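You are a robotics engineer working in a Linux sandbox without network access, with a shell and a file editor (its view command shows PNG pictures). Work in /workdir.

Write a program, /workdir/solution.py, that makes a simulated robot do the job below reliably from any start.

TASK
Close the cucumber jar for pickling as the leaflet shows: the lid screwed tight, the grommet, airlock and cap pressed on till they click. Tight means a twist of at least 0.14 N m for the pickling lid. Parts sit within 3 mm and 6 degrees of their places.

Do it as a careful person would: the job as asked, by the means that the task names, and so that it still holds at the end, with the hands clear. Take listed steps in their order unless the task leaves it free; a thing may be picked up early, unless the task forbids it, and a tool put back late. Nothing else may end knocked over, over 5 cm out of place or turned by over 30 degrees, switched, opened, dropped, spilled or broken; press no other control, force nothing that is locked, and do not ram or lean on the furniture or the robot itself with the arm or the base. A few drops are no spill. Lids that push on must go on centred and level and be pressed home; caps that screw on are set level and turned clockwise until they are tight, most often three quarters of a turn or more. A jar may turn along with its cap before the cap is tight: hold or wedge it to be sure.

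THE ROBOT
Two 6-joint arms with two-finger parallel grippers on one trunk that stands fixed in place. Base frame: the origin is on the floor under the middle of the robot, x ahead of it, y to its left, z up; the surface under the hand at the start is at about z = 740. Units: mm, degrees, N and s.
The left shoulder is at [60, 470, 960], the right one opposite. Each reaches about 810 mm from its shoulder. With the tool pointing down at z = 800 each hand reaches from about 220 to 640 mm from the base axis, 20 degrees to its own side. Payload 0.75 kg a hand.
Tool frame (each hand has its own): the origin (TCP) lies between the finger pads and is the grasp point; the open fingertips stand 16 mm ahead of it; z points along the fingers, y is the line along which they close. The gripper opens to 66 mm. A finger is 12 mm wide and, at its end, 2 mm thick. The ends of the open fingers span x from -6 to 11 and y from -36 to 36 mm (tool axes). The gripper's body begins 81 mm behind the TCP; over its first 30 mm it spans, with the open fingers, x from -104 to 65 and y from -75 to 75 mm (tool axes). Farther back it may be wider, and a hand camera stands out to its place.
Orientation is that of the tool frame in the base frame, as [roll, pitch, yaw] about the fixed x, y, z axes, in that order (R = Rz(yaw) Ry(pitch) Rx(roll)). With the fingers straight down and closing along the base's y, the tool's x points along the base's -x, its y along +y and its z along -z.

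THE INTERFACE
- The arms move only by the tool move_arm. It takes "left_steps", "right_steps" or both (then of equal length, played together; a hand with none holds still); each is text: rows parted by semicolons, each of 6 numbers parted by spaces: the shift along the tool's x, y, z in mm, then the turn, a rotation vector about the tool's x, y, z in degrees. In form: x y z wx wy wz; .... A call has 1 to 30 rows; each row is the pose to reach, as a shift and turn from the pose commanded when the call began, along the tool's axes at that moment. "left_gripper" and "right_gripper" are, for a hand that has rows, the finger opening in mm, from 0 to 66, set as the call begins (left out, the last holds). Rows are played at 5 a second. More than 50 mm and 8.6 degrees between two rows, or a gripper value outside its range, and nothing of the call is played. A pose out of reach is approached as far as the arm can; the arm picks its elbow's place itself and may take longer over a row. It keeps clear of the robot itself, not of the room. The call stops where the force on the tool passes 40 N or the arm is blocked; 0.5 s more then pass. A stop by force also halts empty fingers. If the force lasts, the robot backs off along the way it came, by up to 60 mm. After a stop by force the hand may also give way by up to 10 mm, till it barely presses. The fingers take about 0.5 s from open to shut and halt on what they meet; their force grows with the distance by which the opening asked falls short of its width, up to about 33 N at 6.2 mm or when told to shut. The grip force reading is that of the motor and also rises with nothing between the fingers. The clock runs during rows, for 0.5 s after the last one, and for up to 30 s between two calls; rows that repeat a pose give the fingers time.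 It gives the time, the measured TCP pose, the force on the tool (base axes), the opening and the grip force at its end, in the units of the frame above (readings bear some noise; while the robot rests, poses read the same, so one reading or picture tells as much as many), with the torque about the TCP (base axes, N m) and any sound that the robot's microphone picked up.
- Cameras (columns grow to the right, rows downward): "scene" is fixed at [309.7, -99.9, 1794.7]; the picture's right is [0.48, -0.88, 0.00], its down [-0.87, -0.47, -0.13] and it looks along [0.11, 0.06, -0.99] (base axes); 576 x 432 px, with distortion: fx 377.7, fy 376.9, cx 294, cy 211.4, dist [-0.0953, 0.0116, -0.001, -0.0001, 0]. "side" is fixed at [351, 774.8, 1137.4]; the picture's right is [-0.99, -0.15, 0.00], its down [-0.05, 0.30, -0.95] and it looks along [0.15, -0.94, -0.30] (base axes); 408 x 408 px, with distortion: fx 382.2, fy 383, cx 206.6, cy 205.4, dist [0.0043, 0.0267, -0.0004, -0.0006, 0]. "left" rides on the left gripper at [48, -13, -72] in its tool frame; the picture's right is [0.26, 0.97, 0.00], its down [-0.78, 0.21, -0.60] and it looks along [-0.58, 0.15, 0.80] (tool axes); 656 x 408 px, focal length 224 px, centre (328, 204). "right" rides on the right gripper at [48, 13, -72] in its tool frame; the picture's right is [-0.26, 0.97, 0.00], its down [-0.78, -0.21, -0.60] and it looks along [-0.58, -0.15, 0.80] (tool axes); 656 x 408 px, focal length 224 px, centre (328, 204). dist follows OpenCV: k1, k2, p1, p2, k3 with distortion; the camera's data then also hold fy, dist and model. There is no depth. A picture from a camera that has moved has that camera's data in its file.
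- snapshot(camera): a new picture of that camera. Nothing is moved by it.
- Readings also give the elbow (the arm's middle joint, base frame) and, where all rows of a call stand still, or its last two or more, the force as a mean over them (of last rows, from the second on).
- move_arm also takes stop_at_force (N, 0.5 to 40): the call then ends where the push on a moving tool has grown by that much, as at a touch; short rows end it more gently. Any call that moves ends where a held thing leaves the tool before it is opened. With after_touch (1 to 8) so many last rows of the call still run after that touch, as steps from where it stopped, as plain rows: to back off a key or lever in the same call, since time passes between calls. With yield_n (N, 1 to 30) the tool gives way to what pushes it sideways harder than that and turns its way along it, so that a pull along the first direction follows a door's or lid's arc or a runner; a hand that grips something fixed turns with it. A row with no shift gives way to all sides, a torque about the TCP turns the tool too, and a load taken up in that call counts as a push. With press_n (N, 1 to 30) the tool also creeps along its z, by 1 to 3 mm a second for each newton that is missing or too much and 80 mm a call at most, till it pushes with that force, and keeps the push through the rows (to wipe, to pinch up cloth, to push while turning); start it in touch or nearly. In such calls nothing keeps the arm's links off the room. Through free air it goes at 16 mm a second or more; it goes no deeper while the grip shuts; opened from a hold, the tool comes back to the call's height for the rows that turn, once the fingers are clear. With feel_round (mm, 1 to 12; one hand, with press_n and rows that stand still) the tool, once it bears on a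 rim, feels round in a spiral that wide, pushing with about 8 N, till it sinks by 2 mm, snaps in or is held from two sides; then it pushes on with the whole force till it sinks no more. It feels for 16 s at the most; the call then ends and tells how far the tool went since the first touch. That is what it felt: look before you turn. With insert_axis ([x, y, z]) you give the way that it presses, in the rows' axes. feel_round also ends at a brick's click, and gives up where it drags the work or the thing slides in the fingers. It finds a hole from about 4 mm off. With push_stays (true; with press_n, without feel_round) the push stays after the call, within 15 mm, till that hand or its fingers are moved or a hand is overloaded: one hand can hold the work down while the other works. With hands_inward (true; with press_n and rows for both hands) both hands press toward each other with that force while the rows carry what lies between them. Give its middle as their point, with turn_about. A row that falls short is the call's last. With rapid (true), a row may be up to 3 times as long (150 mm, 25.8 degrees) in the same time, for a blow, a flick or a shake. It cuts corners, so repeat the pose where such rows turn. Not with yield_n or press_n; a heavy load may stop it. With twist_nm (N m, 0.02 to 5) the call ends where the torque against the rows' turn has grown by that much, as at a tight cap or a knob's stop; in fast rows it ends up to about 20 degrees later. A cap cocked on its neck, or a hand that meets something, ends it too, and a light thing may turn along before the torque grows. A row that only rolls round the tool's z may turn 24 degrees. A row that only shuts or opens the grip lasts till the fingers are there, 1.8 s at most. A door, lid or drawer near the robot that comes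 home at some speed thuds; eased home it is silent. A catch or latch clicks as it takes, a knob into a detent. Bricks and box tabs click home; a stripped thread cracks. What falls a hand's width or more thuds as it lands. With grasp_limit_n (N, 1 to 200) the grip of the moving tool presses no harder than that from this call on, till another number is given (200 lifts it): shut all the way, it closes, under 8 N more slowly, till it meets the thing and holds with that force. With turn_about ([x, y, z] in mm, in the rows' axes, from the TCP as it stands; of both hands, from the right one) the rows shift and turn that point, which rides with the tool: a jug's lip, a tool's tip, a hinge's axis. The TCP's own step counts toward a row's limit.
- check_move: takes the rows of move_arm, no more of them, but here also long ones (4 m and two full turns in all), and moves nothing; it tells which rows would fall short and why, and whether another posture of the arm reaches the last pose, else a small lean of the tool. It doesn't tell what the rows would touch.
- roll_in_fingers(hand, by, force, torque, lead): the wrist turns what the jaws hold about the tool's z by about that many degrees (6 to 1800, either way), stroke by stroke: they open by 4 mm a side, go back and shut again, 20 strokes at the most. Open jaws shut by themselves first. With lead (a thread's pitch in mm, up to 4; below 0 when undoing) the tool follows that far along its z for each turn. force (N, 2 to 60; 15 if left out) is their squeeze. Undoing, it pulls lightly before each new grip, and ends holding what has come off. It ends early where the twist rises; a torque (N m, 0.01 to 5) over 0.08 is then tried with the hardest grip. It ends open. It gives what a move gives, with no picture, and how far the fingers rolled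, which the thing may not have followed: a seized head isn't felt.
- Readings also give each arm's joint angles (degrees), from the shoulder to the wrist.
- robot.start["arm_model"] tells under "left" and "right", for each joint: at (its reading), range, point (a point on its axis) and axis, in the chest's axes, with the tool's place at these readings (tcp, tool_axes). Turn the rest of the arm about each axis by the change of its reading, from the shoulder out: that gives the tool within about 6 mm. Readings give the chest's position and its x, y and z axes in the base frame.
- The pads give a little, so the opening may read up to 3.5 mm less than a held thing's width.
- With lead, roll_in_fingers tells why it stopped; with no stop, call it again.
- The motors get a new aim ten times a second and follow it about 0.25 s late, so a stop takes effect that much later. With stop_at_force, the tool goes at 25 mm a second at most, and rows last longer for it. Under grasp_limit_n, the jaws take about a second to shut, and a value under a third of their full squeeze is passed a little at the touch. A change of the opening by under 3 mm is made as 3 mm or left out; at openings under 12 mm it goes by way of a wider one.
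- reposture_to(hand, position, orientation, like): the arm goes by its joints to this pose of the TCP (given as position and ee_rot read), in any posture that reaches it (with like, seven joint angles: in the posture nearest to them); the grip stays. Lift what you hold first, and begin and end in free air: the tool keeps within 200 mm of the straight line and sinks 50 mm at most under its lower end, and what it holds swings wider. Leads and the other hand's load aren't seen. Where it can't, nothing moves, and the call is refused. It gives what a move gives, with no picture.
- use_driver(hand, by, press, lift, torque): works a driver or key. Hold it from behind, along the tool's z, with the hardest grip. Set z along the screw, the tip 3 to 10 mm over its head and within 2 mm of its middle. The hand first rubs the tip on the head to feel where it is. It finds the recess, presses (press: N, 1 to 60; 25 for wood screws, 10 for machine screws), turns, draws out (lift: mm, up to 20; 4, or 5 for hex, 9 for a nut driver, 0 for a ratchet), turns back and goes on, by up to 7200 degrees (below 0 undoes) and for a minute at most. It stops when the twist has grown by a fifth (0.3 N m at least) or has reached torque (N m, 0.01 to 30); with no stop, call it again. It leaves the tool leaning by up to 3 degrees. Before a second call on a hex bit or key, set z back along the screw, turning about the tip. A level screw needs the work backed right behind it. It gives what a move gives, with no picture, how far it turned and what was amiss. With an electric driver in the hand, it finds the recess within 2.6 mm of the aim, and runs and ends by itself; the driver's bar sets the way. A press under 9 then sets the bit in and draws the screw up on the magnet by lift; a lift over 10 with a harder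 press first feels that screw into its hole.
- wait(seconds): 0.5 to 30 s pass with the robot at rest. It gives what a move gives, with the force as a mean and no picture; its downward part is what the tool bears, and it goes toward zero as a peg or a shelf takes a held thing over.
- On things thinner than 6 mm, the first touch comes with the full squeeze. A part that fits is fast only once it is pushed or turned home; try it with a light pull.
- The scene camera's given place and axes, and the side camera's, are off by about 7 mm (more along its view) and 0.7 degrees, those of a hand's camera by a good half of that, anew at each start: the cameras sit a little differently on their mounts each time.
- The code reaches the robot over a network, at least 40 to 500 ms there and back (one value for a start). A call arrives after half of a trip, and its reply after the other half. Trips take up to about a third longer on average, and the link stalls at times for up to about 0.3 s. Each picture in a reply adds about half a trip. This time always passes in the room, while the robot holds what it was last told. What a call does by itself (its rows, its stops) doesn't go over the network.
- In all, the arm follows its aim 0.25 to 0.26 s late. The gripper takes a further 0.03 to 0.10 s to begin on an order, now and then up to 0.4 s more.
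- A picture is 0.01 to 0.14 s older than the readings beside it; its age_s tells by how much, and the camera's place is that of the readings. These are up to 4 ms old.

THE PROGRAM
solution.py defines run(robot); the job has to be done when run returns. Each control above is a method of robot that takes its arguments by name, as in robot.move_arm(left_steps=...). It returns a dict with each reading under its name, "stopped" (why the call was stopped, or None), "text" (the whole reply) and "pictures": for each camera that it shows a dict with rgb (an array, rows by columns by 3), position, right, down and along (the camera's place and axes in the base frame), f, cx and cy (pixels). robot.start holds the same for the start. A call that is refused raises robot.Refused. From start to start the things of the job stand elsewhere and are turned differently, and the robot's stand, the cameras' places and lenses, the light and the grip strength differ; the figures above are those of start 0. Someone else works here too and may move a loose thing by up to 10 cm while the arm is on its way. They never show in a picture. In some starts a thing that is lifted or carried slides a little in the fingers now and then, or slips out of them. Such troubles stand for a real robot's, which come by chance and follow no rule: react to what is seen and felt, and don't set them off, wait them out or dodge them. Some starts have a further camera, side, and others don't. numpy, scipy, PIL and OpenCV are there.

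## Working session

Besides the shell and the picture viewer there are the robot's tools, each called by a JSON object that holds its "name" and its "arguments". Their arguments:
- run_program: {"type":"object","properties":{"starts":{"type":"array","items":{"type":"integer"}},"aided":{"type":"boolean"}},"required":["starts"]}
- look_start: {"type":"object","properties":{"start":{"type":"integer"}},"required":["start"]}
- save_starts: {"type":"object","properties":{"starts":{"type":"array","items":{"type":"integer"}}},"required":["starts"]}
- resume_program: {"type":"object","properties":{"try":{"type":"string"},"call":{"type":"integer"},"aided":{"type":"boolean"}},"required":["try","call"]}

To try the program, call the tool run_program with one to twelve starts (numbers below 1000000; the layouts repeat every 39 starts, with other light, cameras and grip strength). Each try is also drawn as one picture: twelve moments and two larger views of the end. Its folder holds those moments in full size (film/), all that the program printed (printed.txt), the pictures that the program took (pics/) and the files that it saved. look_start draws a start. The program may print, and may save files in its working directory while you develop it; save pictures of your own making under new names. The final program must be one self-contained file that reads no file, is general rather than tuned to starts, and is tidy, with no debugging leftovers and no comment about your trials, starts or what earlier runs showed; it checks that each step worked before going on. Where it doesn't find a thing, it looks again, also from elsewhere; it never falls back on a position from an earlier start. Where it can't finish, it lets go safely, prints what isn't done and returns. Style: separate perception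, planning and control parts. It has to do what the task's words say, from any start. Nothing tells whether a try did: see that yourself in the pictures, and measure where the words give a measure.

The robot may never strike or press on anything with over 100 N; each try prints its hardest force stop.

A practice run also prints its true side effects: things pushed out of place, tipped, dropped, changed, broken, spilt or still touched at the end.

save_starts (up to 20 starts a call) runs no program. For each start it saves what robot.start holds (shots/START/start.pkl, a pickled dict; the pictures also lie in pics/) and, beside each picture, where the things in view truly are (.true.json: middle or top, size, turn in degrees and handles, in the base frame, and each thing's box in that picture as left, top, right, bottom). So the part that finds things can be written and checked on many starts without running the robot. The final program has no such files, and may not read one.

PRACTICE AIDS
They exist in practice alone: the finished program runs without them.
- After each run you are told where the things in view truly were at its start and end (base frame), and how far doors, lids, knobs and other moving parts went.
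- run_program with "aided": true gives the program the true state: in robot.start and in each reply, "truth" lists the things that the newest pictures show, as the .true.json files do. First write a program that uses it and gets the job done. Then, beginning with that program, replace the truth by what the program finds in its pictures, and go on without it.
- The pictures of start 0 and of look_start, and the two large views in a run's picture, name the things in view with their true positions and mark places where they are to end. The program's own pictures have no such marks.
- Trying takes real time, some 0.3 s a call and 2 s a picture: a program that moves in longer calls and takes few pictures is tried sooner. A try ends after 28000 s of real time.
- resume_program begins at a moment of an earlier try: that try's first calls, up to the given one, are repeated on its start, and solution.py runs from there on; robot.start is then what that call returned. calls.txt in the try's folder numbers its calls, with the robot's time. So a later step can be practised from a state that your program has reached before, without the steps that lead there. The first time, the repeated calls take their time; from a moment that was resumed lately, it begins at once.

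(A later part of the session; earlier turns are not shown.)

```bash
cd /workdir && cat dev/src/00*.py dev/src/10_geometry.py dev/src/15_parts.py 2>/dev/null
```

```text
"""Closes the cucumber jar for pickling: press, weight, lid, grommet, airlock, float, cap.

The file has five parts: geometry, perception, planning, control and the job itself.
Lengths are in mm, angles in degrees, forces in N and torques in N m.
"""
import time
from contextlib import suppress
from copy import copy
from dataclasses import dataclass, field, replace
from functools import cache
from itertools import product

import cv2
import numpy as np
from scipy.linalg import block_diag
from scipy.spatial.transform import Rotation

# =============================================================================================
# Geometry: rotations, the arms and the parts
# =============================================================================================

UP = np.array([0.0, 0.0, 1.0])
LEVEL = np.array([1.0, 1.0, 0.0])
SIDES = {"left": -1, "right": 1}
JOINT_MIN = np.array([-175.0, -104.0, 2.0, -175.0, -105.0, -175.0])
JOINT_MAX = np.array([175.0, 70.0, 178.0, 175.0, 126.0, 175.0])
UPPER_ARM = np.array([60.0, 0.0, 300.0])
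FOREARM = 300.0
WRIST_TO_TCP = 199.7


class Trouble(Exception):
    """A step did not work out; the message says what was seen or felt."""


def unit(v):
    return v / np.maximum(np.linalg.norm(v, axis=-1, keepdims=True), 1e-9)


def level_length(v):
    return np.hypot(v[..., 0], v[..., 1])


def turn(rotvec):
    return Rotation.from_rotvec(rotvec, degrees=True).as_matrix()


def rotvec_of(matrix):
    return Rotation.from_matrix(matrix).as_rotvec(degrees=True)


def about(axis, angle):
    """Rotation matrices about the x (0), y (1) or z (2) axis, for one angle or many."""
    a = np.radians(angle)
    i, j = (axis + 1) % 3, (axis + 2) % 3
    m = np.zeros(np.shape(a) + (3, 3))
    m[..., axis, axis] = 1.0
    m[..., i, i] = m[..., j, j] = np.cos(a)
    m[..., j, i] = np.sin(a)
    m[..., i, j] = -np.sin(a)
    return m


def frame_along(axis):
    """A rotation whose z is the given axis."""
    z = unit(np.asarray(axis, float))
    x = unit(np.cross([0.0, 1.0, 0.0] if abs(z[1]) < 0.9 else [1.0, 0.0, 0.0], z))
    return np.column_stack([x, np.cross(z, x), z])


def angle_between(a, b):
    return np.degrees(np.arccos(np.clip(np.sum(unit(a) * unit(b), axis=-1), -1, 1)))


def bearing(v):
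    return np.degrees(np.arctan2(v[..., 1], v[..., 0]))


def hand_axes(heading, tilt):
    """Tool axes with a level closing line, the fingers leaning by tilt toward the heading."""
    return about(2, heading) @ about(1, 180.0 - np.asarray(tilt, float))


def shoulder(side):
    return np.array([60.0, -470.0 * SIDES[side], 960.0])


def arm_chain(side, q):
    """Elbow, wrist, TCP and tool axes at the joint angles q (one set or many)."""
    s = SIDES[side]
    axes = about(2, s * q[..., 0]) @ about(1, q[..., 1])
    elbow = shoulder(side) + axes @ UPPER_ARM
    axes = axes @ about(1, q[..., 2])
    wrist = elbow + FOREARM * axes[..., 2]
    axes = axes @ about(2, s * q[..., 3]) @ about(1, q[..., 4]) @ about(2, s * q[..., 5])
    return elbow, wrist, wrist + WRIST_TO_TCP * axes[..., 2], axes


def arm_joints(side, tcp, axes):
    """Joint angles, elbow up and wrist bent forward, for tool poses; NaN where out of reach."""
    s = SIDES[side]
    wrist = tcp - WRIST_TO_TCP * axes[..., 2] - shoulder(side)
    upper = np.linalg.norm(UPPER_ARM)
    crank = np.degrees(np.arctan2(UPPER_ARM[0], UPPER_ARM[2]))
    cosine = (np.sum(wrist**2, axis=-1) - upper**2 - FOREARM**2) / (2 * upper * FOREARM)
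    bend = np.arccos(np.where(np.abs(cosine) <= 1, cosine, np.nan))
    lean = np.arctan2(np.hypot(wrist[..., 0], wrist[..., 1]), wrist[..., 2])
    lean = lean - np.arctan2(FOREARM * np.sin(bend), upper + FOREARM * np.cos(bend))
    waist, lift, elbow = bearing(wrist), np.degrees(lean) - crank, np.degrees(bend) + crank
    m = np.swapaxes(about(2, waist) @ about(1, lift + elbow), -1, -2) @ axes
    roll = np.degrees(np.arctan2(m[..., 1, 2], m[..., 0, 2]))
    pitch = np.degrees(np.arccos(np.clip(m[..., 2, 2], -1, 1)))
    spin = np.degrees(np.arctan2(m[..., 2, 1], -m[..., 2, 0]))
    return np.stack([s * waist, lift, elbow, s * roll, pitch, s * spin], axis=-1)


def arm_jacobian(side, q, point=(0.0, 0.0, 0.0)):
    """Shift (mm) of a point of the tool and turn (degrees) of the tool, per degree of each joint."""
    _, _, tcp, axes = arm_chain(side, q + np.vstack([np.zeros(6), 1e-3 * np.eye(6)]))
    places = tcp + axes @ np.asarray(point, float)
    return 1e3 * np.hstack([places[1:] - places[0], rotvec_of(axes[1:] @ axes[0].T)]).T

TABLE_Z = 740.0


@dataclass(frozen=True)
class Shape:
    """A round part: its section as (radius, height) corners, and the range of its colour.

    The colour is given against the table's wood, as lowest and highest values of
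    log(red / green), log(blue / green) and log(green). Rings are further circles that show
    as edges; of a clear part only they and the flanks do. Haze is how broad its contour looks.
    """
    name: str
    profile: tuple
    colour: tuple
    rings: tuple = ()
    clear: bool = False
    haze: float = 0.0

    @property
    def radius(self):
        return max(r for r, _ in self.profile)

    @property
    def height(self):
        return max(z for _, z in self.profile)


WOOD_COLOUR = ((-0.15, -0.2, -1.0), (0.15, 0.24, 0.5))
WHITE_COLOUR = ((-0.42, 0.26, 0.25), (-0.2, 0.55, 1.2))
JAR = Shape("jar", ((0, 0), (47, 0), (47, 125), (41.5, 148), (41.5, 165), (38, 165),
                    (38, 121), (0, 121)),
            ((-0.55, -0.25, -0.9), (-0.22, 0.24, 0.25)),
            rings=((38, 165), (41.5, 165), (43.5, 126.5)), clear=True)
PRESS = Shape("press", ((0, 0), (36, 0), (36, 3), (6.7, 3), (6.7, 36), (5, 38.5), (0, 38.5)),
              ((-1.4, -0.45, -1.0), (-0.58, 0.22, 0.7)))
WEIGHT = Shape("weight", ((7.3, 0), (34, 0), (34, 13.3), (14.7, 13.3), (14.7, 33.7), (7.3, 33.7)),
               ((-0.9, 0.35, -0.8), (-0.45, 0.7, 0.9)))
LID = Shape("lid", ((8.1, 0), (46.4, 0), (46.4, 17.2), (20.5, 17.2), (20.5, 35.5), (8.1, 35.5)),
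            ((-0.42, 0.26, 0.1), (-0.2, 0.55, 1.2)))
GROMMET = Shape("grommet", ((5.2, 0), (7.5, 0), (7.5, 8.6), (12.9, 8.6), (12.9, 15.6), (11.9, 16.8),
                            (5.2, 16.8)),
                ((-0.45, 0.2, -2.6), (-0.05, 0.65, -0.6)))
AIRLOCK = Shape("airlock", ((0, 0), (3.2, 0), (4.2, 2), (4.2, 17.5), (16.5, 30.5), (16.5, 92.3),
                            (14.5, 92.3), (14.5, 31.5), (0, 31.5)),
                ((-0.42, 0.22, -0.4), (-0.15, 0.52, 0.42)),
                rings=((16.8, 59.6), (16.8, 60.9)), haze=1.0)
FLOAT = Shape("float", ((0, 0), (11.5, 0), (11.5, 39.4), (9.5, 41.6), (0, 41.6)),
              ((-0.4, -1.8, -0.7), (0.1, -0.32, 1.0)))
CAP = Shape("cap", ((0, 0), (20, 0), (20, 10.5), (18.8, 12), (0, 12)),
            ((0.22, 0.1, -1.3), (1.3, 0.6, 0.6)))
BLOCK = Shape("block", ((0, 0), (45, 0), (45, 28), (0, 28)),     # a cylinder round its corners
              ((-0.27, -0.03, 0.3), (-0.08, 0.2, 0.9)))
PARTS = (PRESS, WEIGHT, LID, GROMMET, AIRLOCK, FLOAT, CAP)


@dataclass(frozen=True)
class Thing:
    """A part in a pose: the middle of its underside and the direction of its axis."""
    shape: Shape
    foot: np.ndarray
    axis: np.ndarray = field(default_factory=UP.copy)

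    def at(self, height):
        return self.foot + height * self.axis

    @property
    def middle(self):
        return self.at(self.shape.height / 2)

    @property
    def lying(self):
        return abs(self.axis[2]) < 0.95

    def moved(self, shift):
        return replace(self, foot=self.foot + shift)

    def carried(self, place, axes):
        """This thing, given in a frame with that place and those axes, in the outer frame."""
        return Thing(self.shape, place + axes @ self.foot, axes @ self.axis)

    def seen_from(self, place, axes):
        return self.carried(-place @ axes, axes.T)

    def points(self, radius, height, angle):
        local = np.stack(np.broadcast_arrays(radius * np.cos(angle), radius * np.sin(angle),
                                             height), axis=-1)
        return self.foot + local @ frame_along(self.axis).T

    def hull(self, count=12):
        """Points round each corner of the section."""
        radius, height = np.array(self.shape.profile, float).T[:, :, None]
        return self.points(radius, height, np.linspace(0, 2 * np.pi, count, endpoint=False))


def level_axes(count, lean=90.0):
    return list(about(2, np.arange(count) * 360.0 / count) @ about(1, lean)[:, 2])


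def resting(shape, xy=(0.0, 0.0), axis=UP):
    """The part on the table, its middle over xy."""
    thing = Thing(shape, -axis * shape.height / 2, axis)
    return thing.moved(np.r_[xy[0], xy[1], TABLE_Z - thing.hull(72)[..., 2].min()])


def lying_lean(shape):
    """The angle from upright at which a part comes to rest on its side."""
    hull = cv2.convexHull(np.float32(shape.profile), clockwise=False)[:, 0]
    runs = np.roll(hull, -1, axis=0) - hull
    outward, upward = runs[np.argmax(runs[:, 1])]
    return 90 - np.degrees(np.arctan2(outward, upward))
```

```bash
cd /workdir && cat dev/src/20_perception.py
```

```text
# =============================================================================================
# Perception: pictures, outlines and the calibration of the arms
# =============================================================================================

# Edges of a finger in the tool frame, y counted outward from its pad, and a hull round it.
FINGER_EDGES = np.array([[16.02, 16.65, -20.0], [7.99, 0.66, 18.51], [-2.04, 0.26, 17.51],
                         [-23.34, 5.92, -45.0]])
FINGER_HULL = np.vstack([FINGER_EDGES, [[18, 20, -24], [20, 34, -28], [22, 44, -45], [22, 6, -50],
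                                        [-24, 6, -75], [0, 60, -60]]])
TABLE_GRID = np.stack(np.meshgrid(np.arange(160.0, 780, 4), np.arange(-620.0, 540, 4), [0.0]),
                      axis=-1).reshape(-1, 3)


def gauss_newton(errors, start, mean, stiffness, scale, rounds=2):
    """Robust least squares with a Gaussian prior; errors(x) has one row per measurement."""
    x = np.array(start, float)
    for _ in range(rounds):
        error = errors(x)
        slope = np.stack([errors(x + 1e-3 * step) - error for step in np.eye(len(x))], -1) * 1e3
        weight = 1 / np.sqrt(1 + np.sum(error**2, axis=1, keepdims=True) / scale**2)
        slope = (slope * weight[..., None]).reshape(-1, len(x))
        information = slope.T @ slope
        x -= np.linalg.solve(information + stiffness,
                             slope.T @ (error * weight).ravel() + stiffness @ (x - mean))
    return x, information


def hand_camera(side):
    """The nominal place and axes of a hand's camera in its tool frame."""
    s = SIDES[side]
    along = unit(np.array([-0.5767, -0.1528 * s, 0.8025]))
    down = unit(np.cross(along, [-0.256 * s, 0.9667, 0.0]))
    return np.array([48.2, 12.8 * s, -72.1]), np.column_stack([np.cross(down, along), down, along])


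def both_fingers(points, opening):
    points = points + [0.0, opening / 2, 0.0]
    return np.stack([points, points * [1, -1, 1]])


def sample(image, pixels):
    grid = pixels.reshape(-1, pixels.shape[-2], 2).astype(np.float32)
    parts = [cv2.remap(image, part, None, cv2.INTER_LINEAR, borderMode=cv2.BORDER_CONSTANT)
             for part in np.array_split(grid, len(grid) // 30000 + 1)]
    return np.concatenate(parts).reshape(pixels.shape[:-1] + image.shape[2:])


class View:
    """A picture and where it was taken from; Rig.aim puts in the calibrated pose."""

    def __init__(self, camera, picture):
        self.camera = camera
        self.q = self.opening = None           # of the arm, if the camera rides on one
        self.image = cv2.GaussianBlur(picture["rgb"].astype(np.float32), (0, 0), 0.6)
        given = np.column_stack([picture["right"], picture["down"], picture["along"]])
        self.given_axes = self.axes = Rotation.from_matrix(given).as_matrix()
        self.given_place = self.place = np.array(picture["position"], float)
        self.given_focal = self.focal = np.array([picture["f"], picture.get("fy", picture["f"])])
        self.centre = np.array([picture["cx"], picture["cy"]]) - 0.5
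        self.distortion = picture.get("dist")
        self.wood, self.free, self.cache = None, None, {}

    def project(self, points):
        local = (points - self.place) @ self.axes
        flat = np.clip(local[..., :2] / np.maximum(local[..., 2:], 1.0), -20, 20)
        if self.distortion is not None:
            squared = np.minimum(np.sum(flat**2, axis=-1, keepdims=True), 1.5)
            flat = flat * (1 + self.distortion[0] * squared + self.distortion[1] * squared**2)
        return flat * self.focal + self.centre

    def pixel_size(self, point):
        return max((point - self.place) @ self.axes[:, 2], 20.0) / self.focal[0]

    def tones(self):
        red, green, blue = cv2.split(np.log(self.image + 12))
        return np.dstack([red - green, blue - green, green])

    def likeness(self, colour):
        """For each pixel, how well it fits a range of colour, from 0 to 1."""
        if colour not in self.cache:
            if "tones" not in self.cache:
                self.cache["tones"] = self.tones() - self.wood
            low, high = np.float32(colour)
            tones = self.cache["tones"]
            excess = (tones - np.clip(tones, low, high)) / np.float32([0.04, 0.05, 0.12])
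            self.cache[colour] = np.exp(-0.5 * np.einsum("ijk,ijk->ij", excess, excess))
        return self.cache[colour]

    def paint(self, mask, points):
        """Blanks the convex outline of some points in a mask."""
        if np.min((points - self.place) @ self.axes[:, 2]) > 1:
            hull = cv2.convexHull(np.round(self.project(points)).astype(np.int32))
            cv2.fillConvexPoly(mask, hull, 0)

    def free_of(self, things):
        """The mask of what neither the fingers nor these things hide."""
        mask = self.free.copy()
        for thing in things:
            rings = thing.hull(24)
            for pair in zip(rings, rings[1:]):
                self.paint(mask, np.vstack(pair))
        return cv2.erode(mask, np.ones((5, 5)), borderValue=0)

    def normals(self, points, tangents):
        """Directions in the picture across lines through these points."""
        return unit(self.project(points + 0.5 * tangents) - self.project(points))[:, ::-1] * [1, -1]

    def edges(self, points, tangents, reach):
        """The edge nearest to each point, within reach pixels: its pixel, normal and strength."""
        pixels, normals = self.project(points), self.normals(points, tangents)
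        along = normals[:, ::-1] * [-1, 1]
        offsets = 0.5 * np.arange(-round(2 * reach) - 2, round(2 * reach) + 3)
        line = pixels[:, None] + normals[:, None] * offsets[:, None]
        colours = sum(sample(self.image, line + k * along[:, None]) for k in (-1, 0, 1)) / 3
        slope = np.linalg.norm(colours[:, 2:] - colours[:, :-2], axis=2)
        before, here, after, offsets = slope[:, :-2], slope[:, 1:-1], slope[:, 2:], offsets[2:-2]
        peaks = (here >= before) & (here >= after) & (here > 3)
        best = np.argmax(peaks * here * np.exp(-0.5 * (offsets / reach)**2), axis=1)
        before, here, after = (a[np.arange(len(best)), best] for a in (before, here, after))
        bend = np.minimum(before - 2 * here + after, -1e-6)
        finer = np.clip(0.25 * (before - after) / bend, -0.3, 0.3)
        found = pixels + normals * (offsets[best] + finer)[:, None]
        return found, normals, peaks.any(axis=1) * np.minimum(here / 15, 1)


def wood_tone(views):
    """The table's colour as one camera shows it; other colours are judged against it."""
    tones = np.vstack([view.tones()[::4, ::4].reshape(-1, 3) for view in views])
    woody = (np.abs(tones[:, 0] - 0.4) < 0.26) & (np.abs(tones[:, 1] + 0.55) < 0.3)
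    return np.median(tones[woody], axis=0)


def outline(thing, eye, spacing):
    """Points and tangents of the edges that show from the eye, and which of them are contours."""
    shape = thing.shape
    local = (eye - thing.foot) @ frame_along(thing.axis)
    distance, facing = np.hypot(local[0], local[1]), np.arctan2(local[1], local[0])
    corners = np.array(shape.profile, float)
    runs = np.roll(corners, -1, axis=0) - corners
    normals = unit(runs[:, ::-1] * [1, -1])
    rows = []

    def circle(radius):
        return np.linspace(0, 2 * np.pi, int(np.clip(2 * np.pi * radius / spacing, 16, 90)), False)

    for i, (radius, height) in enumerate(corners):
        if radius > 0 and not shape.clear:
            angle = circle(radius)
            first, second = (n[0] * (distance * np.cos(angle) - radius) + n[1] * (local[2] - height)
                             > 0 for n in (normals[i - 1], normals[i]))
            shows = first | second if runs[i] @ normals[i - 1] < 0 else first & second
            rows += [(radius, height, a, 0, 0, c) for a, c in zip(angle[shows], (first ^ second)[shows])]
        if normals[i, 0] > 0.3:
            cosine = (radius - normals[i, 1] / normals[i, 0] * (local[2] - height)) / max(distance, 1e-6)
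            count = int(min(np.linalg.norm(runs[i]) / spacing, 30)) if abs(cosine) < 1 else 0
            rows += [(*(corners[i] + runs[i] * (k + 0.5) / count), sign * np.arccos(cosine), *runs[i], 1)
                     for k in range(count) for sign in (-1, 1)]
    for radius, height in shape.rings:
        rows += [(radius, height, a, 0, 0, 1) for a in circle(radius)]
    radius, height, angle, outward, upward, contour = np.array(rows, float).T
    angle = angle + facing
    points = thing.points(radius, height, angle)
    onward = thing.points(radius + 1e-3 * outward, height + 1e-3 * upward,
                          angle + 1e-3 * ((outward == 0) & (upward == 0)))
    shows = np.ones(len(points), bool) if shape.clear else ~hides(thing, points, eye)
    return points[shows], unit(onward - points)[shows], contour[shows] > 0


def hides(thing, points, eye):
    """Whether the thing itself lies between each of its points and the eye."""
    shape = thing.shape
    section = np.zeros((int(shape.height * 4) + 9, int(shape.radius * 4) + 9), np.float32)
    cv2.fillPoly(section, [np.round(np.array(shape.profile) * 4 + [0, 4]).astype(np.int32)], 1)
    steps = np.arange(1, np.hypot(shape.height, 2 * shape.radius), 1.2)[:, None]
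    rays = (points - thing.foot)[:, None] + unit(eye - points)[:, None] * steps
    height = rays @ thing.axis
    radius = np.sqrt(np.maximum(np.sum(rays**2, axis=-1) - height**2, 0))
    inside = sample(cv2.erode(section, np.ones((3, 3))), np.stack([radius, height + 1], -1) * 4)
    return inside.max(axis=1) > 0.5


def skin(thing):
    """Points spread evenly just inside the part's surface."""
    corners = np.array(thing.shape.profile, float)
    area = np.linalg.norm(np.diff(corners, axis=0), axis=1) * (corners[1:, 0] + corners[:-1, 0])
    share = np.r_[0, np.cumsum(area + 1e-6)] / area.sum()
    where = (np.arange(40) + 0.5) / 40
    radius, height = (np.interp(where, share, column) for column in corners.T)
    return thing.points(0.85 * radius, height, 2.4 * np.arange(40))


def surround(thing):
    """A level ring of points a little outside the part."""
    hull = thing.hull().reshape(-1, 3) - thing.middle
    angle = np.linspace(0, 2 * np.pi, 20, endpoint=False)
    ways = np.column_stack([np.cos(angle), np.sin(angle), 0 * angle])
    support = hull[np.argmax(hull @ ways.T, axis=0)] * [1, 1, 0]
    return thing.middle + support + ways * (7 + 0.3 * np.ptp(hull[:, 2]))


def table_scores(view, thing, shifts):
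    """How well the part, shifted over the table, fits the colours of a view; NaN where unseen."""
    def mean(points, *colours):
        pixels = view.project(points + shifts[:, None])
        free = sample(view.free, pixels)
        total = np.where(free.mean(axis=1) > 0.6, free.sum(axis=1), np.nan)
        return [np.sum(free * sample(view.likeness(c), pixels), axis=1) / total for c in colours]

    inside, = mean(skin(thing), thing.shape.colour)
    alike, wood = mean(surround(thing), thing.shape.colour, WOOD_COLOUR)
    return inside * np.minimum(wood / 0.45, 1) - alike


def search_table(views, poses, taken=()):
    """Shifts these poses of a part from the origin all over the table, judging them by colour.

    Gives the best pose and its mean score in the views.
    """
    start, shape = poses[0], poses[0].shape
    votes, voters = np.zeros((2, len(TABLE_GRID)))
    for view in views:
        pixels = view.project(start.middle + TABLE_GRID)[:, None]
        width = int(shape.radius / view.pixel_size(np.array([400, 0, TABLE_Z]))) // 2 * 2 + 3
        patches = cv2.blur(view.likeness(shape.colour), (min(width, 31),) * 2)
        near_wood = cv2.blur(view.likeness(WOOD_COLOUR), (min(4 * width, 99),) * 2) > 0.15
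        votes += sample(patches * near_wood * view.free, pixels)[:, 0]
        voters += sample(view.free, pixels)[:, 0]
    hopeful = votes > 0.25 * voters + 0.03 * len(views)
    for other in taken:
        hopeful &= np.linalg.norm((TABLE_GRID - other.middle)[:, :2], axis=1) > other.shape.radius
    shifts = TABLE_GRID[hopeful]
    best = (None, 0.0)
    for thing in poses if len(shifts) else ():
        scores = np.array([table_scores(view, thing, shifts) for view in views])
        scores = np.nansum(scores, axis=0) / (np.isfinite(scores).sum(axis=0) + 0.1 * len(views))
        if scores.max() > best[1]:
            best = (thing.moved(shifts[np.argmax(scores)]), scores.max())
    return best


@dataclass(frozen=True)
class Fit:
    """A part's pose as one view shows it."""
    thing: Thing
    support: float             # share of the visible contour that lies on an edge
    visible: float             # share of the contour that is in sight
    colour: float              # share of the visible body that has the part's colour
    surprise: float            # the squared distance from the guess, in likely errors
    information: np.ndarray    # of the middle's place, from the edges alone

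    @property
    def good(self):
        return self.support > 0.55 and self.support * self.visible > 0.2 and self.colour > 0.3

    def merit(self):
        return self.good + self.support + 0.3 * self.colour - 0.005 * self.surprise


def displaced(points, middle, moves):
    """Points shifted and turned about a middle, by one move (mm, degrees) or each of many."""
    turns = np.swapaxes(turn(moves[..., 3:]), -1, -2)
    return middle + moves[..., None, :3] + (points - middle) @ turns


class Matcher:
    """Matches a part's outline to a view.

    Each row of spread is one likely error of the guess; x tells how much there is of each.
    """

    def __init__(self, view, guess, spread, cover):
        self.view, self.guess, self.spread = view, guess, spread
        self.free = view.free_of(cover)
        self.pixel = view.pixel_size(guess.middle)
        self.colour = view.likeness(guess.shape.colour)

    def posed(self, x):
        guess = self.guess
        foot, tip = displaced(np.array([guess.foot, guess.at(1.0)]), guess.middle, x @ self.spread)
        return Thing(guess.shape, foot, tip - foot)

    def mean_in_sight(self, values, pixels):
        seen = sample(self.free, pixels)
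        return np.sum(seen * values, axis=1) / (seen.sum(axis=1) + 5)

    def merits(self, thing, moves, reach):
        """For each move, how much the picture changes across the contour, within reach pixels."""
        view = self.view
        points, tangents, contour = outline(thing, view.place, max(3 * self.pixel, 2))
        points, tangents = points[contour], tangents[contour]
        across = reach * view.normals(points, tangents)
        pixels = view.project(displaced(points, thing.middle, moves))

        def change(image):
            return sample(image, pixels + across) - sample(image, pixels - across)

        merit = np.minimum(np.linalg.norm(change(view.image), axis=-1) / (10 + 8 * reach), 1)
        if not thing.shape.clear:
            merit += np.abs(change(self.colour))
        body = view.project(displaced(skin(thing), thing.middle, moves))
        return (self.mean_in_sight(merit, pixels)
                + min(reach / 3, 1) * self.mean_in_sight(sample(self.colour, body), body))

    def search(self):
        """The x that does best among random ones, drawn from ever narrower ranges."""
        x, random = np.zeros(len(self.spread)), np.random.default_rng(0)
        doubt = np.linalg.norm(self.spread[:, :3], axis=1).max() / self.pixel
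        breadth, lengths = 1.5, np.linspace(0, 1, 300)[:, None]**0.5
        for reach in [r for r in (12, 6, 3, 1.5) if r < 0.7 * doubt] + [0.8, 0.8]:
            steps = random.normal(size=(300, len(x))) * lengths * breadth
            merit = self.merits(self.posed(x), steps @ self.spread, reach)
            merit -= 0.005 * np.sum((x + steps)**2, axis=1)
            x = x + steps[np.argsort(merit)[-3:]].mean(axis=0)
            breadth = min(0.6 * breadth, 2 * reach / doubt)
        return x

    def refine(self, x):
        """The fit that comes of drawing the outline from x to the edges nearest to it."""
        view, shape = self.view, self.guess.shape
        for reach in (1, 1) if shape.clear else (2.5, 1.5, 1.5):
            thing = self.posed(x)
            points, tangents, contour = outline(thing, view.place, 2.5 * self.pixel)
            sight = sample(self.free, view.project(points)[None])[0] > 0.9
            found, normals, strength = view.edges(points, tangents, reach)
            weight = sight * strength * np.where(contour, 1, 0.5)
            weight *= 3 / np.sqrt(max(weight.sum() / 25, 1))
            scale = weight.max() + 1e-6

            def errors(move):
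                miss = view.project(displaced(points, thing.middle, move)) - found
                return (weight * np.sum(miss * normals, axis=1))[:, None]

            step, _ = gauss_newton(lambda change: errors(change @ self.spread), 0 * x, -x,
                                   np.eye(len(x)), 0.3 * reach * scale)
            x = x + step
        _, information = gauss_newton(errors, step @ self.spread, 0, np.eye(6), 0.5 * scale, 1)
        thing = self.posed(x)
        body = view.project(skin(thing))[None]
        colour = sample(self.colour * self.free, body).sum() / max(sample(self.free, body).sum(), 3)
        return Fit(thing, *self.support(thing), colour, x @ x, information[:3, :3])

    def support(self, thing):
        """The share of the contour in sight that lies on an edge, and the share in sight."""
        points, tangents, contour = outline(thing, self.view.place, 2.5 * self.pixel)
        points, tangents = points[contour], tangents[contour]
        pixels, slack = self.view.project(points), max(0.9, thing.shape.haze / self.pixel)
        sight = sample(self.free, pixels[None])[0] > 0.9
        found, _, strength = self.view.edges(points, tangents, slack + 0.6)
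        close = np.linalg.norm(found - pixels, axis=1) < slack
        return np.sum(sight * close * np.minimum(2 * strength, 1)) / max(sight.sum(), 8), sight.mean()


def fit_outline(view, guess, spread, cover=()):
    """The better of two fits: the one nearest to the guess, and the one that a search finds."""
    matcher = Matcher(view, guess, spread, cover)
    return max(map(matcher.refine, (np.zeros(len(spread)), matcher.search())), key=Fit.merit)


def stem_contrast(view, airlock):
    """How much bluer the picture is on the airlock's stem than beside it; 0 if out of sight."""
    stem = airlock.at(np.arange(3.0, 18, 2)[:, None])
    across = 10 * unit(np.cross(airlock.axis, airlock.foot - view.place))
    pixels = view.project(np.array([stem, stem + across, stem - across]))
    red, _, blue = np.moveaxis(np.log(sample(view.image, pixels) + 12), -1, 0)
    on, *beside = np.mean(blue - red, axis=1)
    return (on - max(beside)) * (sample(view.free, pixels).min() > 0.5)


def spread_of(level=0.0, height=0.0, lean=0.0, heading=0.0):
    """Likely errors of a pose in the room, in mm and degrees."""
    rows = np.diag([level, level, height, lean, lean, heading]).astype(float)
    return rows[rows.any(axis=1)]


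@dataclass
class Sighting:
    """Where a camera saw a landmark, in the camera's own frame."""
    view: View
    landmark: int
    point: np.ndarray
    root: np.ndarray           # turns an error of the point into units of its scatter


class Rig:
    """What is known of the errors of the arms and cameras, refined by every sighting.

    Each camera has 16 values: 6 joint offsets, the shift of its arm's base, the shift and turn
    on its mount, and the error of its focal length in percent.
    """
    HAND_DOUBT = np.array([0.8, 0.35, 0.35, 2.5, 2.5, 2.5, 6, 6, 4, 3.3, 3.3, 3.3, .3, .3, .3, .4])
    FIXED_DOUBT = np.array([1e-3] * 9 + [9, 9, 9, 0.7, 0.7, 0.7, 0.5])

    def __init__(self):
        self.forget()

    def forget(self):
        doubts = {"left": self.HAND_DOUBT, "right": self.HAND_DOUBT, "scene": self.FIXED_DOUBT}
        self.values = {camera: np.zeros(16) for camera in doubts}
        self.priors = {camera: (np.zeros(16), np.diag(doubt**-2.0)) for camera, doubt in doubts.items()}
        self.wood, self.landmarks, self.sightings = {}, [], []

    def chain(self, side, q):
        """The true elbow, wrist, TCP and tool axes at these readings."""
        *points, axes = arm_chain(side, q + self.values[side][:6])
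        return *(point + self.values[side][6:9] for point in points), axes

    def tool(self, side, q):
        return self.chain(side, q)[2:]

    def joints(self, side, tcp, axes):
        """The readings at which the tool truly has this pose."""
        return arm_joints(side, tcp - self.values[side][6:9], axes) - self.values[side][:6]

    def mount(self, side, values=None):
        values = self.values[side] if values is None else values
        place, axes = hand_camera(side)
        return place + values[9:12], turn(values[12:15]) @ axes

    def camera_poses(self, views, values):
        camera = views[0].camera
        if camera not in SIDES:
            return (np.array([view.given_place for view in views]) + values[9:12],
                    turn(values[12:15]) @ np.array([view.given_axes for view in views]))
        _, _, tcp, tool = arm_chain(camera, np.array([view.q for view in views]) + values[:6])
        place, axes = self.mount(camera, values)
        return tcp + values[6:9] + tool @ place, tool @ axes

    def aim(self, view):
        """Gives a view its calibrated pose, its reference colour and the mask of the fingers."""
        values = self.values[view.camera]
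        (view.place,), (view.axes,) = self.camera_poses([view], values)
        view.focal = view.given_focal * (1 + values[15] / 100)
        view.wood = self.wood[view.camera]
        view.free = np.ones(view.image.shape[:2], np.float32)
        if view.camera in SIDES:
            tcp, axes = self.tool(view.camera, view.q)
            for hull in both_fingers(FINGER_HULL, view.opening):
                view.paint(view.free, tcp + hull @ axes.T)
        return view

    def learn_mount(self, views):
        """Finds how a hand's camera sits on its mount from the edges of the open fingers."""
        side, view = views[0].camera, copy(views[0])
        view.image = np.mean([v.image for v in views], axis=0)
        runs = np.diff(FINGER_EDGES, axis=0)
        picks = [(i, t) for i, line in enumerate(((.1, .93, 20), (.25, .75, 8), (.06, .9, 26)))
                 for t in np.linspace(*line)]
        points = both_fingers(np.array([FINGER_EDGES[i] + t * runs[i] for i, t in picks]), view.opening)
        tangents = both_fingers(unit(runs[[i for i, _ in picks]]), 0)
        points, tangents = points.reshape(-1, 3), tangents.reshape(-1, 3)

        def pixels(values):
            view.place, view.axes = self.mount(side, values)
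            view.focal = view.given_focal * (1 + values[15] / 100)
            return view.project(points)

        values = np.zeros(16)
        outward = unit(pixels(values) - view.project(points + tangents))[:, ::-1] * [-1, 1]
        outward *= np.repeat([2.5, -2.5], len(picks))[:, None]
        shifts = np.stack(np.meshgrid(*[np.arange(-11.0, 12)] * 2, np.arange(-10.5, 11, 1.5)), -1).reshape(-1, 1, 3)
        light, trial = np.log(view.image.max(axis=2) + 20), view.project(points - shifts)
        steps = sample(light, trial + outward) - sample(light, trial - outward)
        values[9:12] = shifts[np.argmax(np.abs(steps.mean(axis=1))), 0]
        mean, stiffness = self.priors[side]
        for reach in (5, 3, 2, 2):
            pixels(values)
            found, normals, strength = view.edges(points, tangents, reach)
            values, information = gauss_newton(
                lambda x: (1.5 * strength * np.sum((pixels(x) - found) * normals, axis=1))[:, None],
                values, mean, stiffness, reach / 3)
        self.values[side], self.priors[side] = values, (values, stiffness + information)

    def add_landmark(self, point):
        self.landmarks.append(np.array(point, float))
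        return len(self.landmarks) - 1

    def add_sighting(self, view, landmark, thing, information=None):
        ray = thing.middle - view.place
        pixel = view.pixel_size(thing.middle)
        along = np.outer(unit(ray), unit(ray))
        depth = 0.5 + 0.4 * pixel * np.linalg.norm(ray) / thing.shape.radius
        if information is None:
            scatter = (2 + pixel)**2 * np.eye(3) + (0.2 * np.linalg.norm(ray))**2 * along
        else:
            scatter = np.linalg.inv(information + 1e-4 * np.eye(3)) + (0.2 + 0.2 * pixel)**2 * np.eye(3) + depth**2 * along
        root = np.linalg.cholesky(np.linalg.inv(view.axes.T @ scatter @ view.axes)).T
        point = ray @ view.axes * np.r_[view.focal / view.given_focal, 1]
        self.sightings.append(Sighting(view, landmark, point, root))

    def adjust(self, scales=(2.5,)):
        """Refits the errors and the landmarks to all sightings; returns each one's misfit."""
        cameras = list(self.values)
        groups = [[s for s in self.sightings if s.view.camera == camera] for camera in cameras]
        heights = np.array(self.landmarks)[:, 2]
        size = 16 * len(cameras)

        def errors(x):
            marks, rows = np.column_stack([x[size:].reshape(-1, 2), heights]), []
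            for group, values in zip(groups, x[:size].reshape(-1, 16)):
                if group:
                    places, axes = self.camera_poses([s.view for s in group], values)
                    local = np.einsum("ni,nij->nj", marks[[s.landmark for s in group]] - places, axes)
                    local[:, :2] *= 1 + values[15] / 100
                    rows.append(np.einsum("nij,nj->ni", [s.root for s in group], local - [s.point for s in group]))
            return np.vstack(rows)

        marks = np.array(self.landmarks)[:, :2].ravel()
        x = np.concatenate([*self.values.values(), marks])
        mean = np.concatenate([*(self.priors[camera][0] for camera in cameras), marks])
        stiffness = block_diag(*(self.priors[camera][1] for camera in cameras), 1e-4 * np.eye(len(marks)))
        for scale in scales:
            x, _ = gauss_newton(errors, x, mean, stiffness, scale)
        self.values = dict(zip(cameras, x[:size].reshape(-1, 16)))
        self.landmarks = list(np.column_stack([x[size:].reshape(-1, 2), heights]))
        return np.linalg.norm(errors(x), axis=1)
```

```bash
cd /workdir && cat dev/src/25_world.py dev/src/40_control.py
```

```text
@dataclass(frozen=True)
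class Leaflet:
    """The leaflet's foot line on the table: its middle and the way that the sheet leans."""
    foot: np.ndarray
    away: np.ndarray
    half_width: float


def find_leaflet(view, things):
    grid = np.stack(np.meshgrid(np.arange(380.0, 900, 4), np.arange(-520.0, 520, 4), [TABLE_Z]),
                    axis=-1)[:, :, 0]
    white = sample(view.likeness(WHITE_COLOUR) * view.free_of(things), view.project(grid)) > 0.3
    white = cv2.morphologyEx(white.astype(np.uint8), cv2.MORPH_OPEN, np.ones((3, 3)))
    white = cv2.morphologyEx(white, cv2.MORPH_CLOSE, np.ones((5, 5)))
    count, labels, stats, _ = cv2.connectedComponentsWithStats(white)
    if count < 2 or stats[1:, cv2.CC_STAT_AREA].max() < 400:
        return None
    cells = grid[labels == 1 + np.argmax(stats[1:, cv2.CC_STAT_AREA])]

    def front(away):
        return cells[cells @ away < np.percentile(cells @ away, 0.3) + 20]

    away = max(about(2, np.arange(-40.0, 41))[:, :, 0], key=lambda way: len(front(way)))
    across = np.cross(UP, away)
    low, high = np.percentile(front(away) @ across, [0, 100])
    foot = away * np.min(front(away) @ away) + across * (low + high) / 2 + TABLE_Z * UP
    return Leaflet(foot, away, max((high - low) / 2, 210.0))


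class World:
    """Where the things are: those on the table, and the stack of parts in and on the jar."""

    GUIDES = (PRESS, WEIGHT, LID, FLOAT, CAP)

    def __init__(self):
        self.rig = Rig()
        self.things, self.marks, self.stack, self.leaflet = {}, {}, [JAR], None

    def others(self, *shapes):
        return [thing for shape, thing in self.things.items() if shape not in shapes]

    def put(self, thing):
        """Records a new pose; earlier sightings of the part no longer tell where it is."""
        self.things[thing.shape] = thing
        self.marks.pop(thing.shape, None)

    def remove(self, shape):
        self.things.pop(shape, None)
        self.marks.pop(shape, None)

    @property
    def anchor(self):
        """The part of the stack that shows best where the jar stands."""
        return next(shape for shape in (LID, WEIGHT, PRESS, JAR) if shape in self.stack)

    def move_stack(self, anchor):
        """Records a new pose of the anchor; the rest of the stack follows it over the table."""
        shift = (anchor.foot - self.things[anchor.shape].foot) * LEVEL
        for shape in self.stack:
            self.put(anchor if shape is anchor.shape else self.things[shape].moved(shift))

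    def calibrate(self, views):
        """Learns the rig's errors from the fingers and from the parts of the plainest colours.

        Tells whether enough of these parts were in sight.
        """
        rig = self.rig
        rig.forget()
        self.things, self.marks = {}, {}
        for camera in rig.values:
            own = [view for view in views if view.camera == camera]
            rig.wood[camera] = wood_tone(own)
            if camera in SIDES:
                rig.learn_mount(own)
        for view in views:
            rig.aim(view)
        for shape in self.GUIDES:
            found = [(view, *search_table([view], [resting(shape)])) for view in views]
            found = [each for each in found if each[2] > 0.45]
            if len(found) < 2:
                continue
            middles = np.array([thing.middle for _, thing, _ in found])
            votes = np.exp(-(np.linalg.norm(middles - middles[:, None], axis=2) / 80)**2)
            votes = max(votes * [score**2 for _, _, score in found], key=np.sum)
            self.things[shape] = resting(shape, votes @ middles / votes.sum())
            self.marks[shape] = rig.add_landmark(self.things[shape].middle)
            for (view, thing, _), vote in zip(found, votes):
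                if vote > 0.05:
                    rig.add_sighting(view, self.marks[shape], thing)
        if len(self.marks) < 3:
            return False
        self.adjust(views, (20, 8, 3))
        for doubt in (4.0, 1.5):
            rig.sightings = []
            for view in views:
                self.sight(view, self.marks, doubt)
            self.adjust(views)
        return True

    def adjust(self, views, scales=(2.5,)):
        self.rig.adjust(scales)
        for shape, mark in self.marks.items():
            thing = self.things[shape]
            self.things[shape] = thing.moved(self.rig.landmarks[mark] - thing.middle)
        for view in views:
            self.rig.aim(view)

    def over_jar(self, thing):
        return JAR in self.things and level_length(thing.middle - self.things[JAR].foot) < 45

    def cover(self, view, thing, held=None):
        """The things that may hide part of this one in a view."""
        def nearer(other):
            if self.over_jar(thing) and self.over_jar(other):
                return order.index(other.shape) > order.index(thing.shape)
            return (np.linalg.norm((other.middle - view.place)[:2])
                    < np.linalg.norm((thing.middle - view.place)[:2]))

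        order = (BLOCK, JAR) + PARTS
        cover = [other for other in self.others(thing.shape) if nearer(other)]
        return cover + ([held.carried(*self.rig.tool(view.camera, view.q))] if held else [])

    def fit(self, view, thing, spread, held=None):
        """The part's outline fitted in a view, or None if it is out of sight there."""
        cover = self.cover(view, thing, held)
        points, _, contour = outline(thing, view.place, 5)
        if np.mean(sample(view.free_of(cover), view.project(points[contour])[None])) < 0.25:
            return None
        return fit_outline(view, thing, spread, cover)

    def fit_either_way(self, views, thing, spread, trust=0.0):
        """Fits in the views that show the part, turned end for end if it lies so and fits better."""
        guesses = [(thing, trust)]
        if abs(thing.axis[2]) < 0.05:
            middle = 2 * skin(thing).mean(axis=0) - thing.middle
            guesses.append((resting(thing.shape, middle, -thing.axis), 0.0))
        options = []
        for guess, merit in guesses:
            fits = {view: fit for view in views if (fit := self.fit(view, guess, spread))}
            merit += sum(fit.support**2 for fit in fits.values())
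            if thing.shape is AIRLOCK:
                merit += sum(stem_contrast(view, fit.thing) for view, fit in fits.items())
            options.append((merit, list(fits.values())))
        return max(options, key=lambda option: option[0])[1]

    def sight(self, view, shapes, doubt):
        """Adds what a view shows of the landmarks to the calibration."""
        for shape in shapes:
            fit = self.fit(view, self.things[shape], spread_of(doubt, doubt))
            if fit and fit.good:
                self.rig.add_sighting(view, self.marks[shape], fit.thing, fit.information)

    def search(self, poses, views):
        """Looks all over the table for a part in one of these poses; gives it as found, or None."""
        shape = poses[0].shape
        taken = self.others(shape, *(self.stack if shape in self.stack else ()))
        thing, score = search_table(views, poses, taken)
        if score < 0.3:
            return None
        if shape is BLOCK:
            return thing
        fits = self.fit_either_way(views, thing, spread_of(4, 0.5, 0, 8 * thing.lying))
        found = [fit.thing for fit in fits if fit.good]
        if not found:
            return None
        axis = unit(np.median([each.axis for each in found], axis=0))
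        middle = np.r_[np.median([each.middle for each in found], axis=0)[:2], thing.middle[2]]
        return Thing(shape, middle - axis * shape.height / 2, axis)
# =============================================================================================
# Control: moving the soft arms
# =============================================================================================

JOINT_STIFFNESS = np.array([1.4, 4.4, 4.1, 1.5, 2.0, 1.0])         # N m per degree
JOINT_FRICTION = np.array([0.22, 0.68, 0.38, 0.06, 0.06, 0.22])    # in degrees of command
ROW_SHIFT, ROW_TURN, MOST_ROWS = 45.0, 8.0, 30
SETTLING_TIME = 0.3            # pictures lag, and an arm still sways when its move ends


def gravity_lead(q):
    """How far the command has to lead the joints to bear the arm's weight."""
    upper, fore = np.sin(np.radians([q[1] + 11.0, q[1] + q[2]]))
    return np.array([0.0, -1.15 * upper - 0.45 * fore, -0.35 * fore, 0.0, -0.25, 0.0])


def push_lead(side, q, push, point):
    """How far the command has to lead for a point of the tool to push straight down."""
    return -push * np.degrees(arm_jacobian(side, q, point)[2]) / 1000 / JOINT_STIFFNESS


def row_lengths(side, path):
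    """How many rows of the greatest length it takes from each point of a joint path to the next."""
    _, _, tcp, axes = arm_chain(side, path)
    shift = np.linalg.norm(np.diff(tcp, axis=0), axis=1)
    swing = np.linalg.norm(rotvec_of(axes[1:] @ np.swapaxes(axes[:-1], 1, 2)), axis=1)
    return np.maximum(shift / ROW_SHIFT, swing / ROW_TURN) + 1e-9


def interpolated(path, marks, at):
    """The joint angles at some marks, of a path whose points have the given marks."""
    return np.column_stack([np.interp(at, marks, joint) for joint in np.transpose(path)])


def in_reach(path):
    if not np.isfinite(path).all():
        raise Trouble("a pose is out of reach")


class Arm:
    """One arm's readings, and the joint angles that it is thought to be commanded to."""

    def __init__(self, side, reply):
        self.side = side
        self.read(reply)
        self.mounts = []           # where each picture put the camera in the tool frame
        self.bias = np.zeros(6)    # the lead that is needed beyond gravity_lead
        self.restart()

    def restart(self):
        """At the start and after a stop, the arm is commanded to stay where it is."""
        self.command = self.holding(self.q)
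        self.drag = np.zeros(6)    # how far each joint's friction is taken up, from -1 to 1

    def read(self, reply):
        axes = Rotation.from_euler("xyz", reply[self.side + "_ee_rot"], degrees=True).as_matrix()
        self.q = arm_joints(self.side, np.array(reply[self.side + "_position"], float), axes)
        self.opening = reply[self.side + "_grip_width"]
        self.squeeze = reply[self.side + "_grip_force"]
        self.force = np.array(reply.get(self.side + "_mean force", reply[self.side + "_ft_force"]))
        self.torque = np.array(reply[self.side + "_torque"], float)

    def read_view(self, view):
        """A picture brings no readings, but its camera's given pose tells the joint angles."""
        axes = view.given_axes @ hand_camera(self.side)[1].T
        self.mounts.append((view.given_place - arm_chain(self.side, self.q)[2]) @ axes)
        tcp = view.given_place - axes @ np.median(self.mounts, axis=0)
        self.q = arm_joints(self.side, tcp, axes)
        view.q, view.opening = self.q, self.opening

    def holding(self, q):
        """The command under which the joints rest at q without any strain."""
        return q + gravity_lead(q) + self.bias

    def learn_bias(self):
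        self.bias += 0.5 * (self.command - JOINT_FRICTION * self.drag - self.holding(self.q))

    def steps(self, commands):
        """The rows that take the command through these joint angles; they then count as sent."""
        _, _, tcp, axes = arm_chain(self.side, np.vstack([self.command, commands]))
        rows = np.hstack([(tcp[1:] - tcp[0]) @ axes[0], rotvec_of(axes[0].T @ axes[1:])])
        for change in np.diff(np.vstack([self.command, commands]), axis=0):
            self.drag = np.clip(self.drag + change / JOINT_FRICTION, -1, 1)
        self.command = np.array(commands[-1])
        return "; ".join(" ".join(f"{value:.3f}" for value in row) for row in rows)

    def commands_along(self, path, push=0.0, point=(0.0, 0.0, 0.0)):
        """Commands for a joint path, led by what weight, friction and a push will hold back."""
        commands = []
        for before, q in zip([self.q, *path], path):
            lead = push_lead(self.side, q, push, point)
            way = np.tanh((q - before + np.clip(lead, -0.3, 0.3)) / 0.2)
            commands.append(self.holding(q) + lead + JOINT_FRICTION * way)
        return commands


class Body:
    """The robot's two arms, its cameras and its microphone."""

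    def __init__(self, robot):
        self.robot = robot
        self.arms = {side: Arm(side, robot.start) for side in SIDES}
        self.clicks = 0            # how many fits were heard to snap in and not to pop out again
        self.leaning = False       # whether an arm leant on something during the last move
        self.slipping = False      # whether that move ended as a held thing left its place

    def listen(self, reply):
        heard = str(reply.get("heard"))
        self.clicks += heard.count("snap") + heard.count("click") - heard.count("pop")
        return reply

    def send(self, commands, opening=None, **options):
        """Plays joint commands, given for each arm that moves; tells why they stopped, if so."""
        paths = {side: in_reach([self.arms[side].command, *rows]) for side, rows in commands.items()}
        lengths = np.max([row_lengths(side, path) for side, path in paths.items()], axis=0)
        marks = np.concatenate([row + np.linspace(0, 1, int(length / 1.04) + 2)[1:]
                                for row, length in enumerate(lengths)])
        self.leaning = False
        for batch in np.array_split(marks, (len(marks) - 1) // MOST_ROWS + 1):
            for side, path in paths.items():
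                rows = interpolated(path, np.arange(len(path)), batch)
                options[side + "_steps"] = self.arms[side].steps(rows)
                if opening is not None:
                    options[side + "_gripper"] = float(opening)
            reply = self.listen(self.robot.move_arm(**options))
            self.leaning |= "leant on" in reply["text"]
            self.slipping = "left the tool" in str(reply["stopped"])
            for arm in self.arms.values():
                arm.read(reply)
            if reply["stopped"]:
                for side in paths:
                    self.arms[side].restart()
                return reply["stopped"]
        return None

    def travel(self, paths, opening=None):
        """Moves one arm or both through free air along joint paths, easing into the end."""
        fine, marks = {}, {}
        for side, path in paths.items():
            corners = [self.arms[side].command, *self.arms[side].commands_along(in_reach(path))]
            fine[side] = np.vstack([np.linspace(a, b, 40) for a, b in zip(corners, corners[1:])])
            marks[side] = np.r_[0.0, np.cumsum(row_lengths(side, fine[side]))]
        length = max(0.3, *(each[-1] for each in marks.values()))
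        rows = int(np.ceil(length + 0.6))
        shares = np.r_[np.linspace(0, 1 - min(0.25 / length, 0.4), rows + 1)[1:], 1.0]
        stopped = self.send({side: interpolated(fine[side], marks[side], shares * marks[side][-1])
                             for side in paths}, opening)
        if stopped:
            raise Trouble(f"the arm did not get there: {stopped}")
        for side in paths:
            self.arms[side].learn_bias()

    def bear(self, side, path, push, point, **options):
        """Follows a fine joint path while a point of the tool pushes straight down."""
        arm = self.arms[side]
        commands = arm.commands_along(in_reach(path), push, point)
        return self.send({side: [(arm.command + commands[0]) / 2, *commands]}, **options)

    def relax(self, side):
        """Takes all strain off the joints where they stand."""
        arm = self.arms[side]
        self.send({side: np.linspace(arm.command, arm.holding(arm.q), 4)[1:]})

    def grip(self, side, opening, rows=2, **options):
        self.send({side: [self.arms[side].command] * rows}, opening, **options)

    def miss(self, side, goal, point):
        """How far a point of the tool is from where it would be at the goal's joint angles."""
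        _, _, tcp, axes = arm_chain(side, in_reach([goal, self.arms[side].q]))
        return np.subtract(*(tcp + axes @ point))

    def nudge(self, side, goal, point, height_weight=0.7):
        """Moves a point of the tool a short way to its goal, sparing joints that would reverse."""
        arm = self.arms[side]
        slope = arm_jacobian(side, arm.q, point)
        weights = np.array([2.0, 2.0, height_weight, 1.2, 1.2, 0.3])
        wanted = np.r_[self.miss(side, goal, point), slope[3:] @ (goal - arm.q)] * weights
        slope = slope * weights[:, None]
        options = []
        for used in product((0, 1), repeat=3):
            part = slope * np.r_[used, 1, 1, 1]
            change = np.linalg.solve(part.T @ part + 0.3 * np.eye(6), part.T @ wanted)
            slack = np.tanh(np.abs(change) / 0.03) * JOINT_FRICTION * (np.sign(change) - arm.drag)
            doubt = part * (0.25 * np.abs(slack) + 0.06)
            options.append((np.sum((wanted - part @ change)**2) + np.sum(doubt**2), change + slack))
        change = min(options, key=lambda option: option[0])[1]
        rows = int(np.linalg.norm(wanted[:3] / weights[:3]) / 8) + 1
        shares = np.r_[1:rows + 1, rows] / rows
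        stopped = self.send({side: arm.command + np.outer(shares, change)})
        if stopped and not self.slipping:
            raise Trouble(f"the hand has met something: {stopped}")

    def picture(self, camera):
        time.sleep(SETTLING_TIME)
        view = View(camera, self.listen(self.robot.snapshot(camera=camera))["pictures"][camera])
        if camera in SIDES:
            self.arms[camera].read_view(view)
        return view
```

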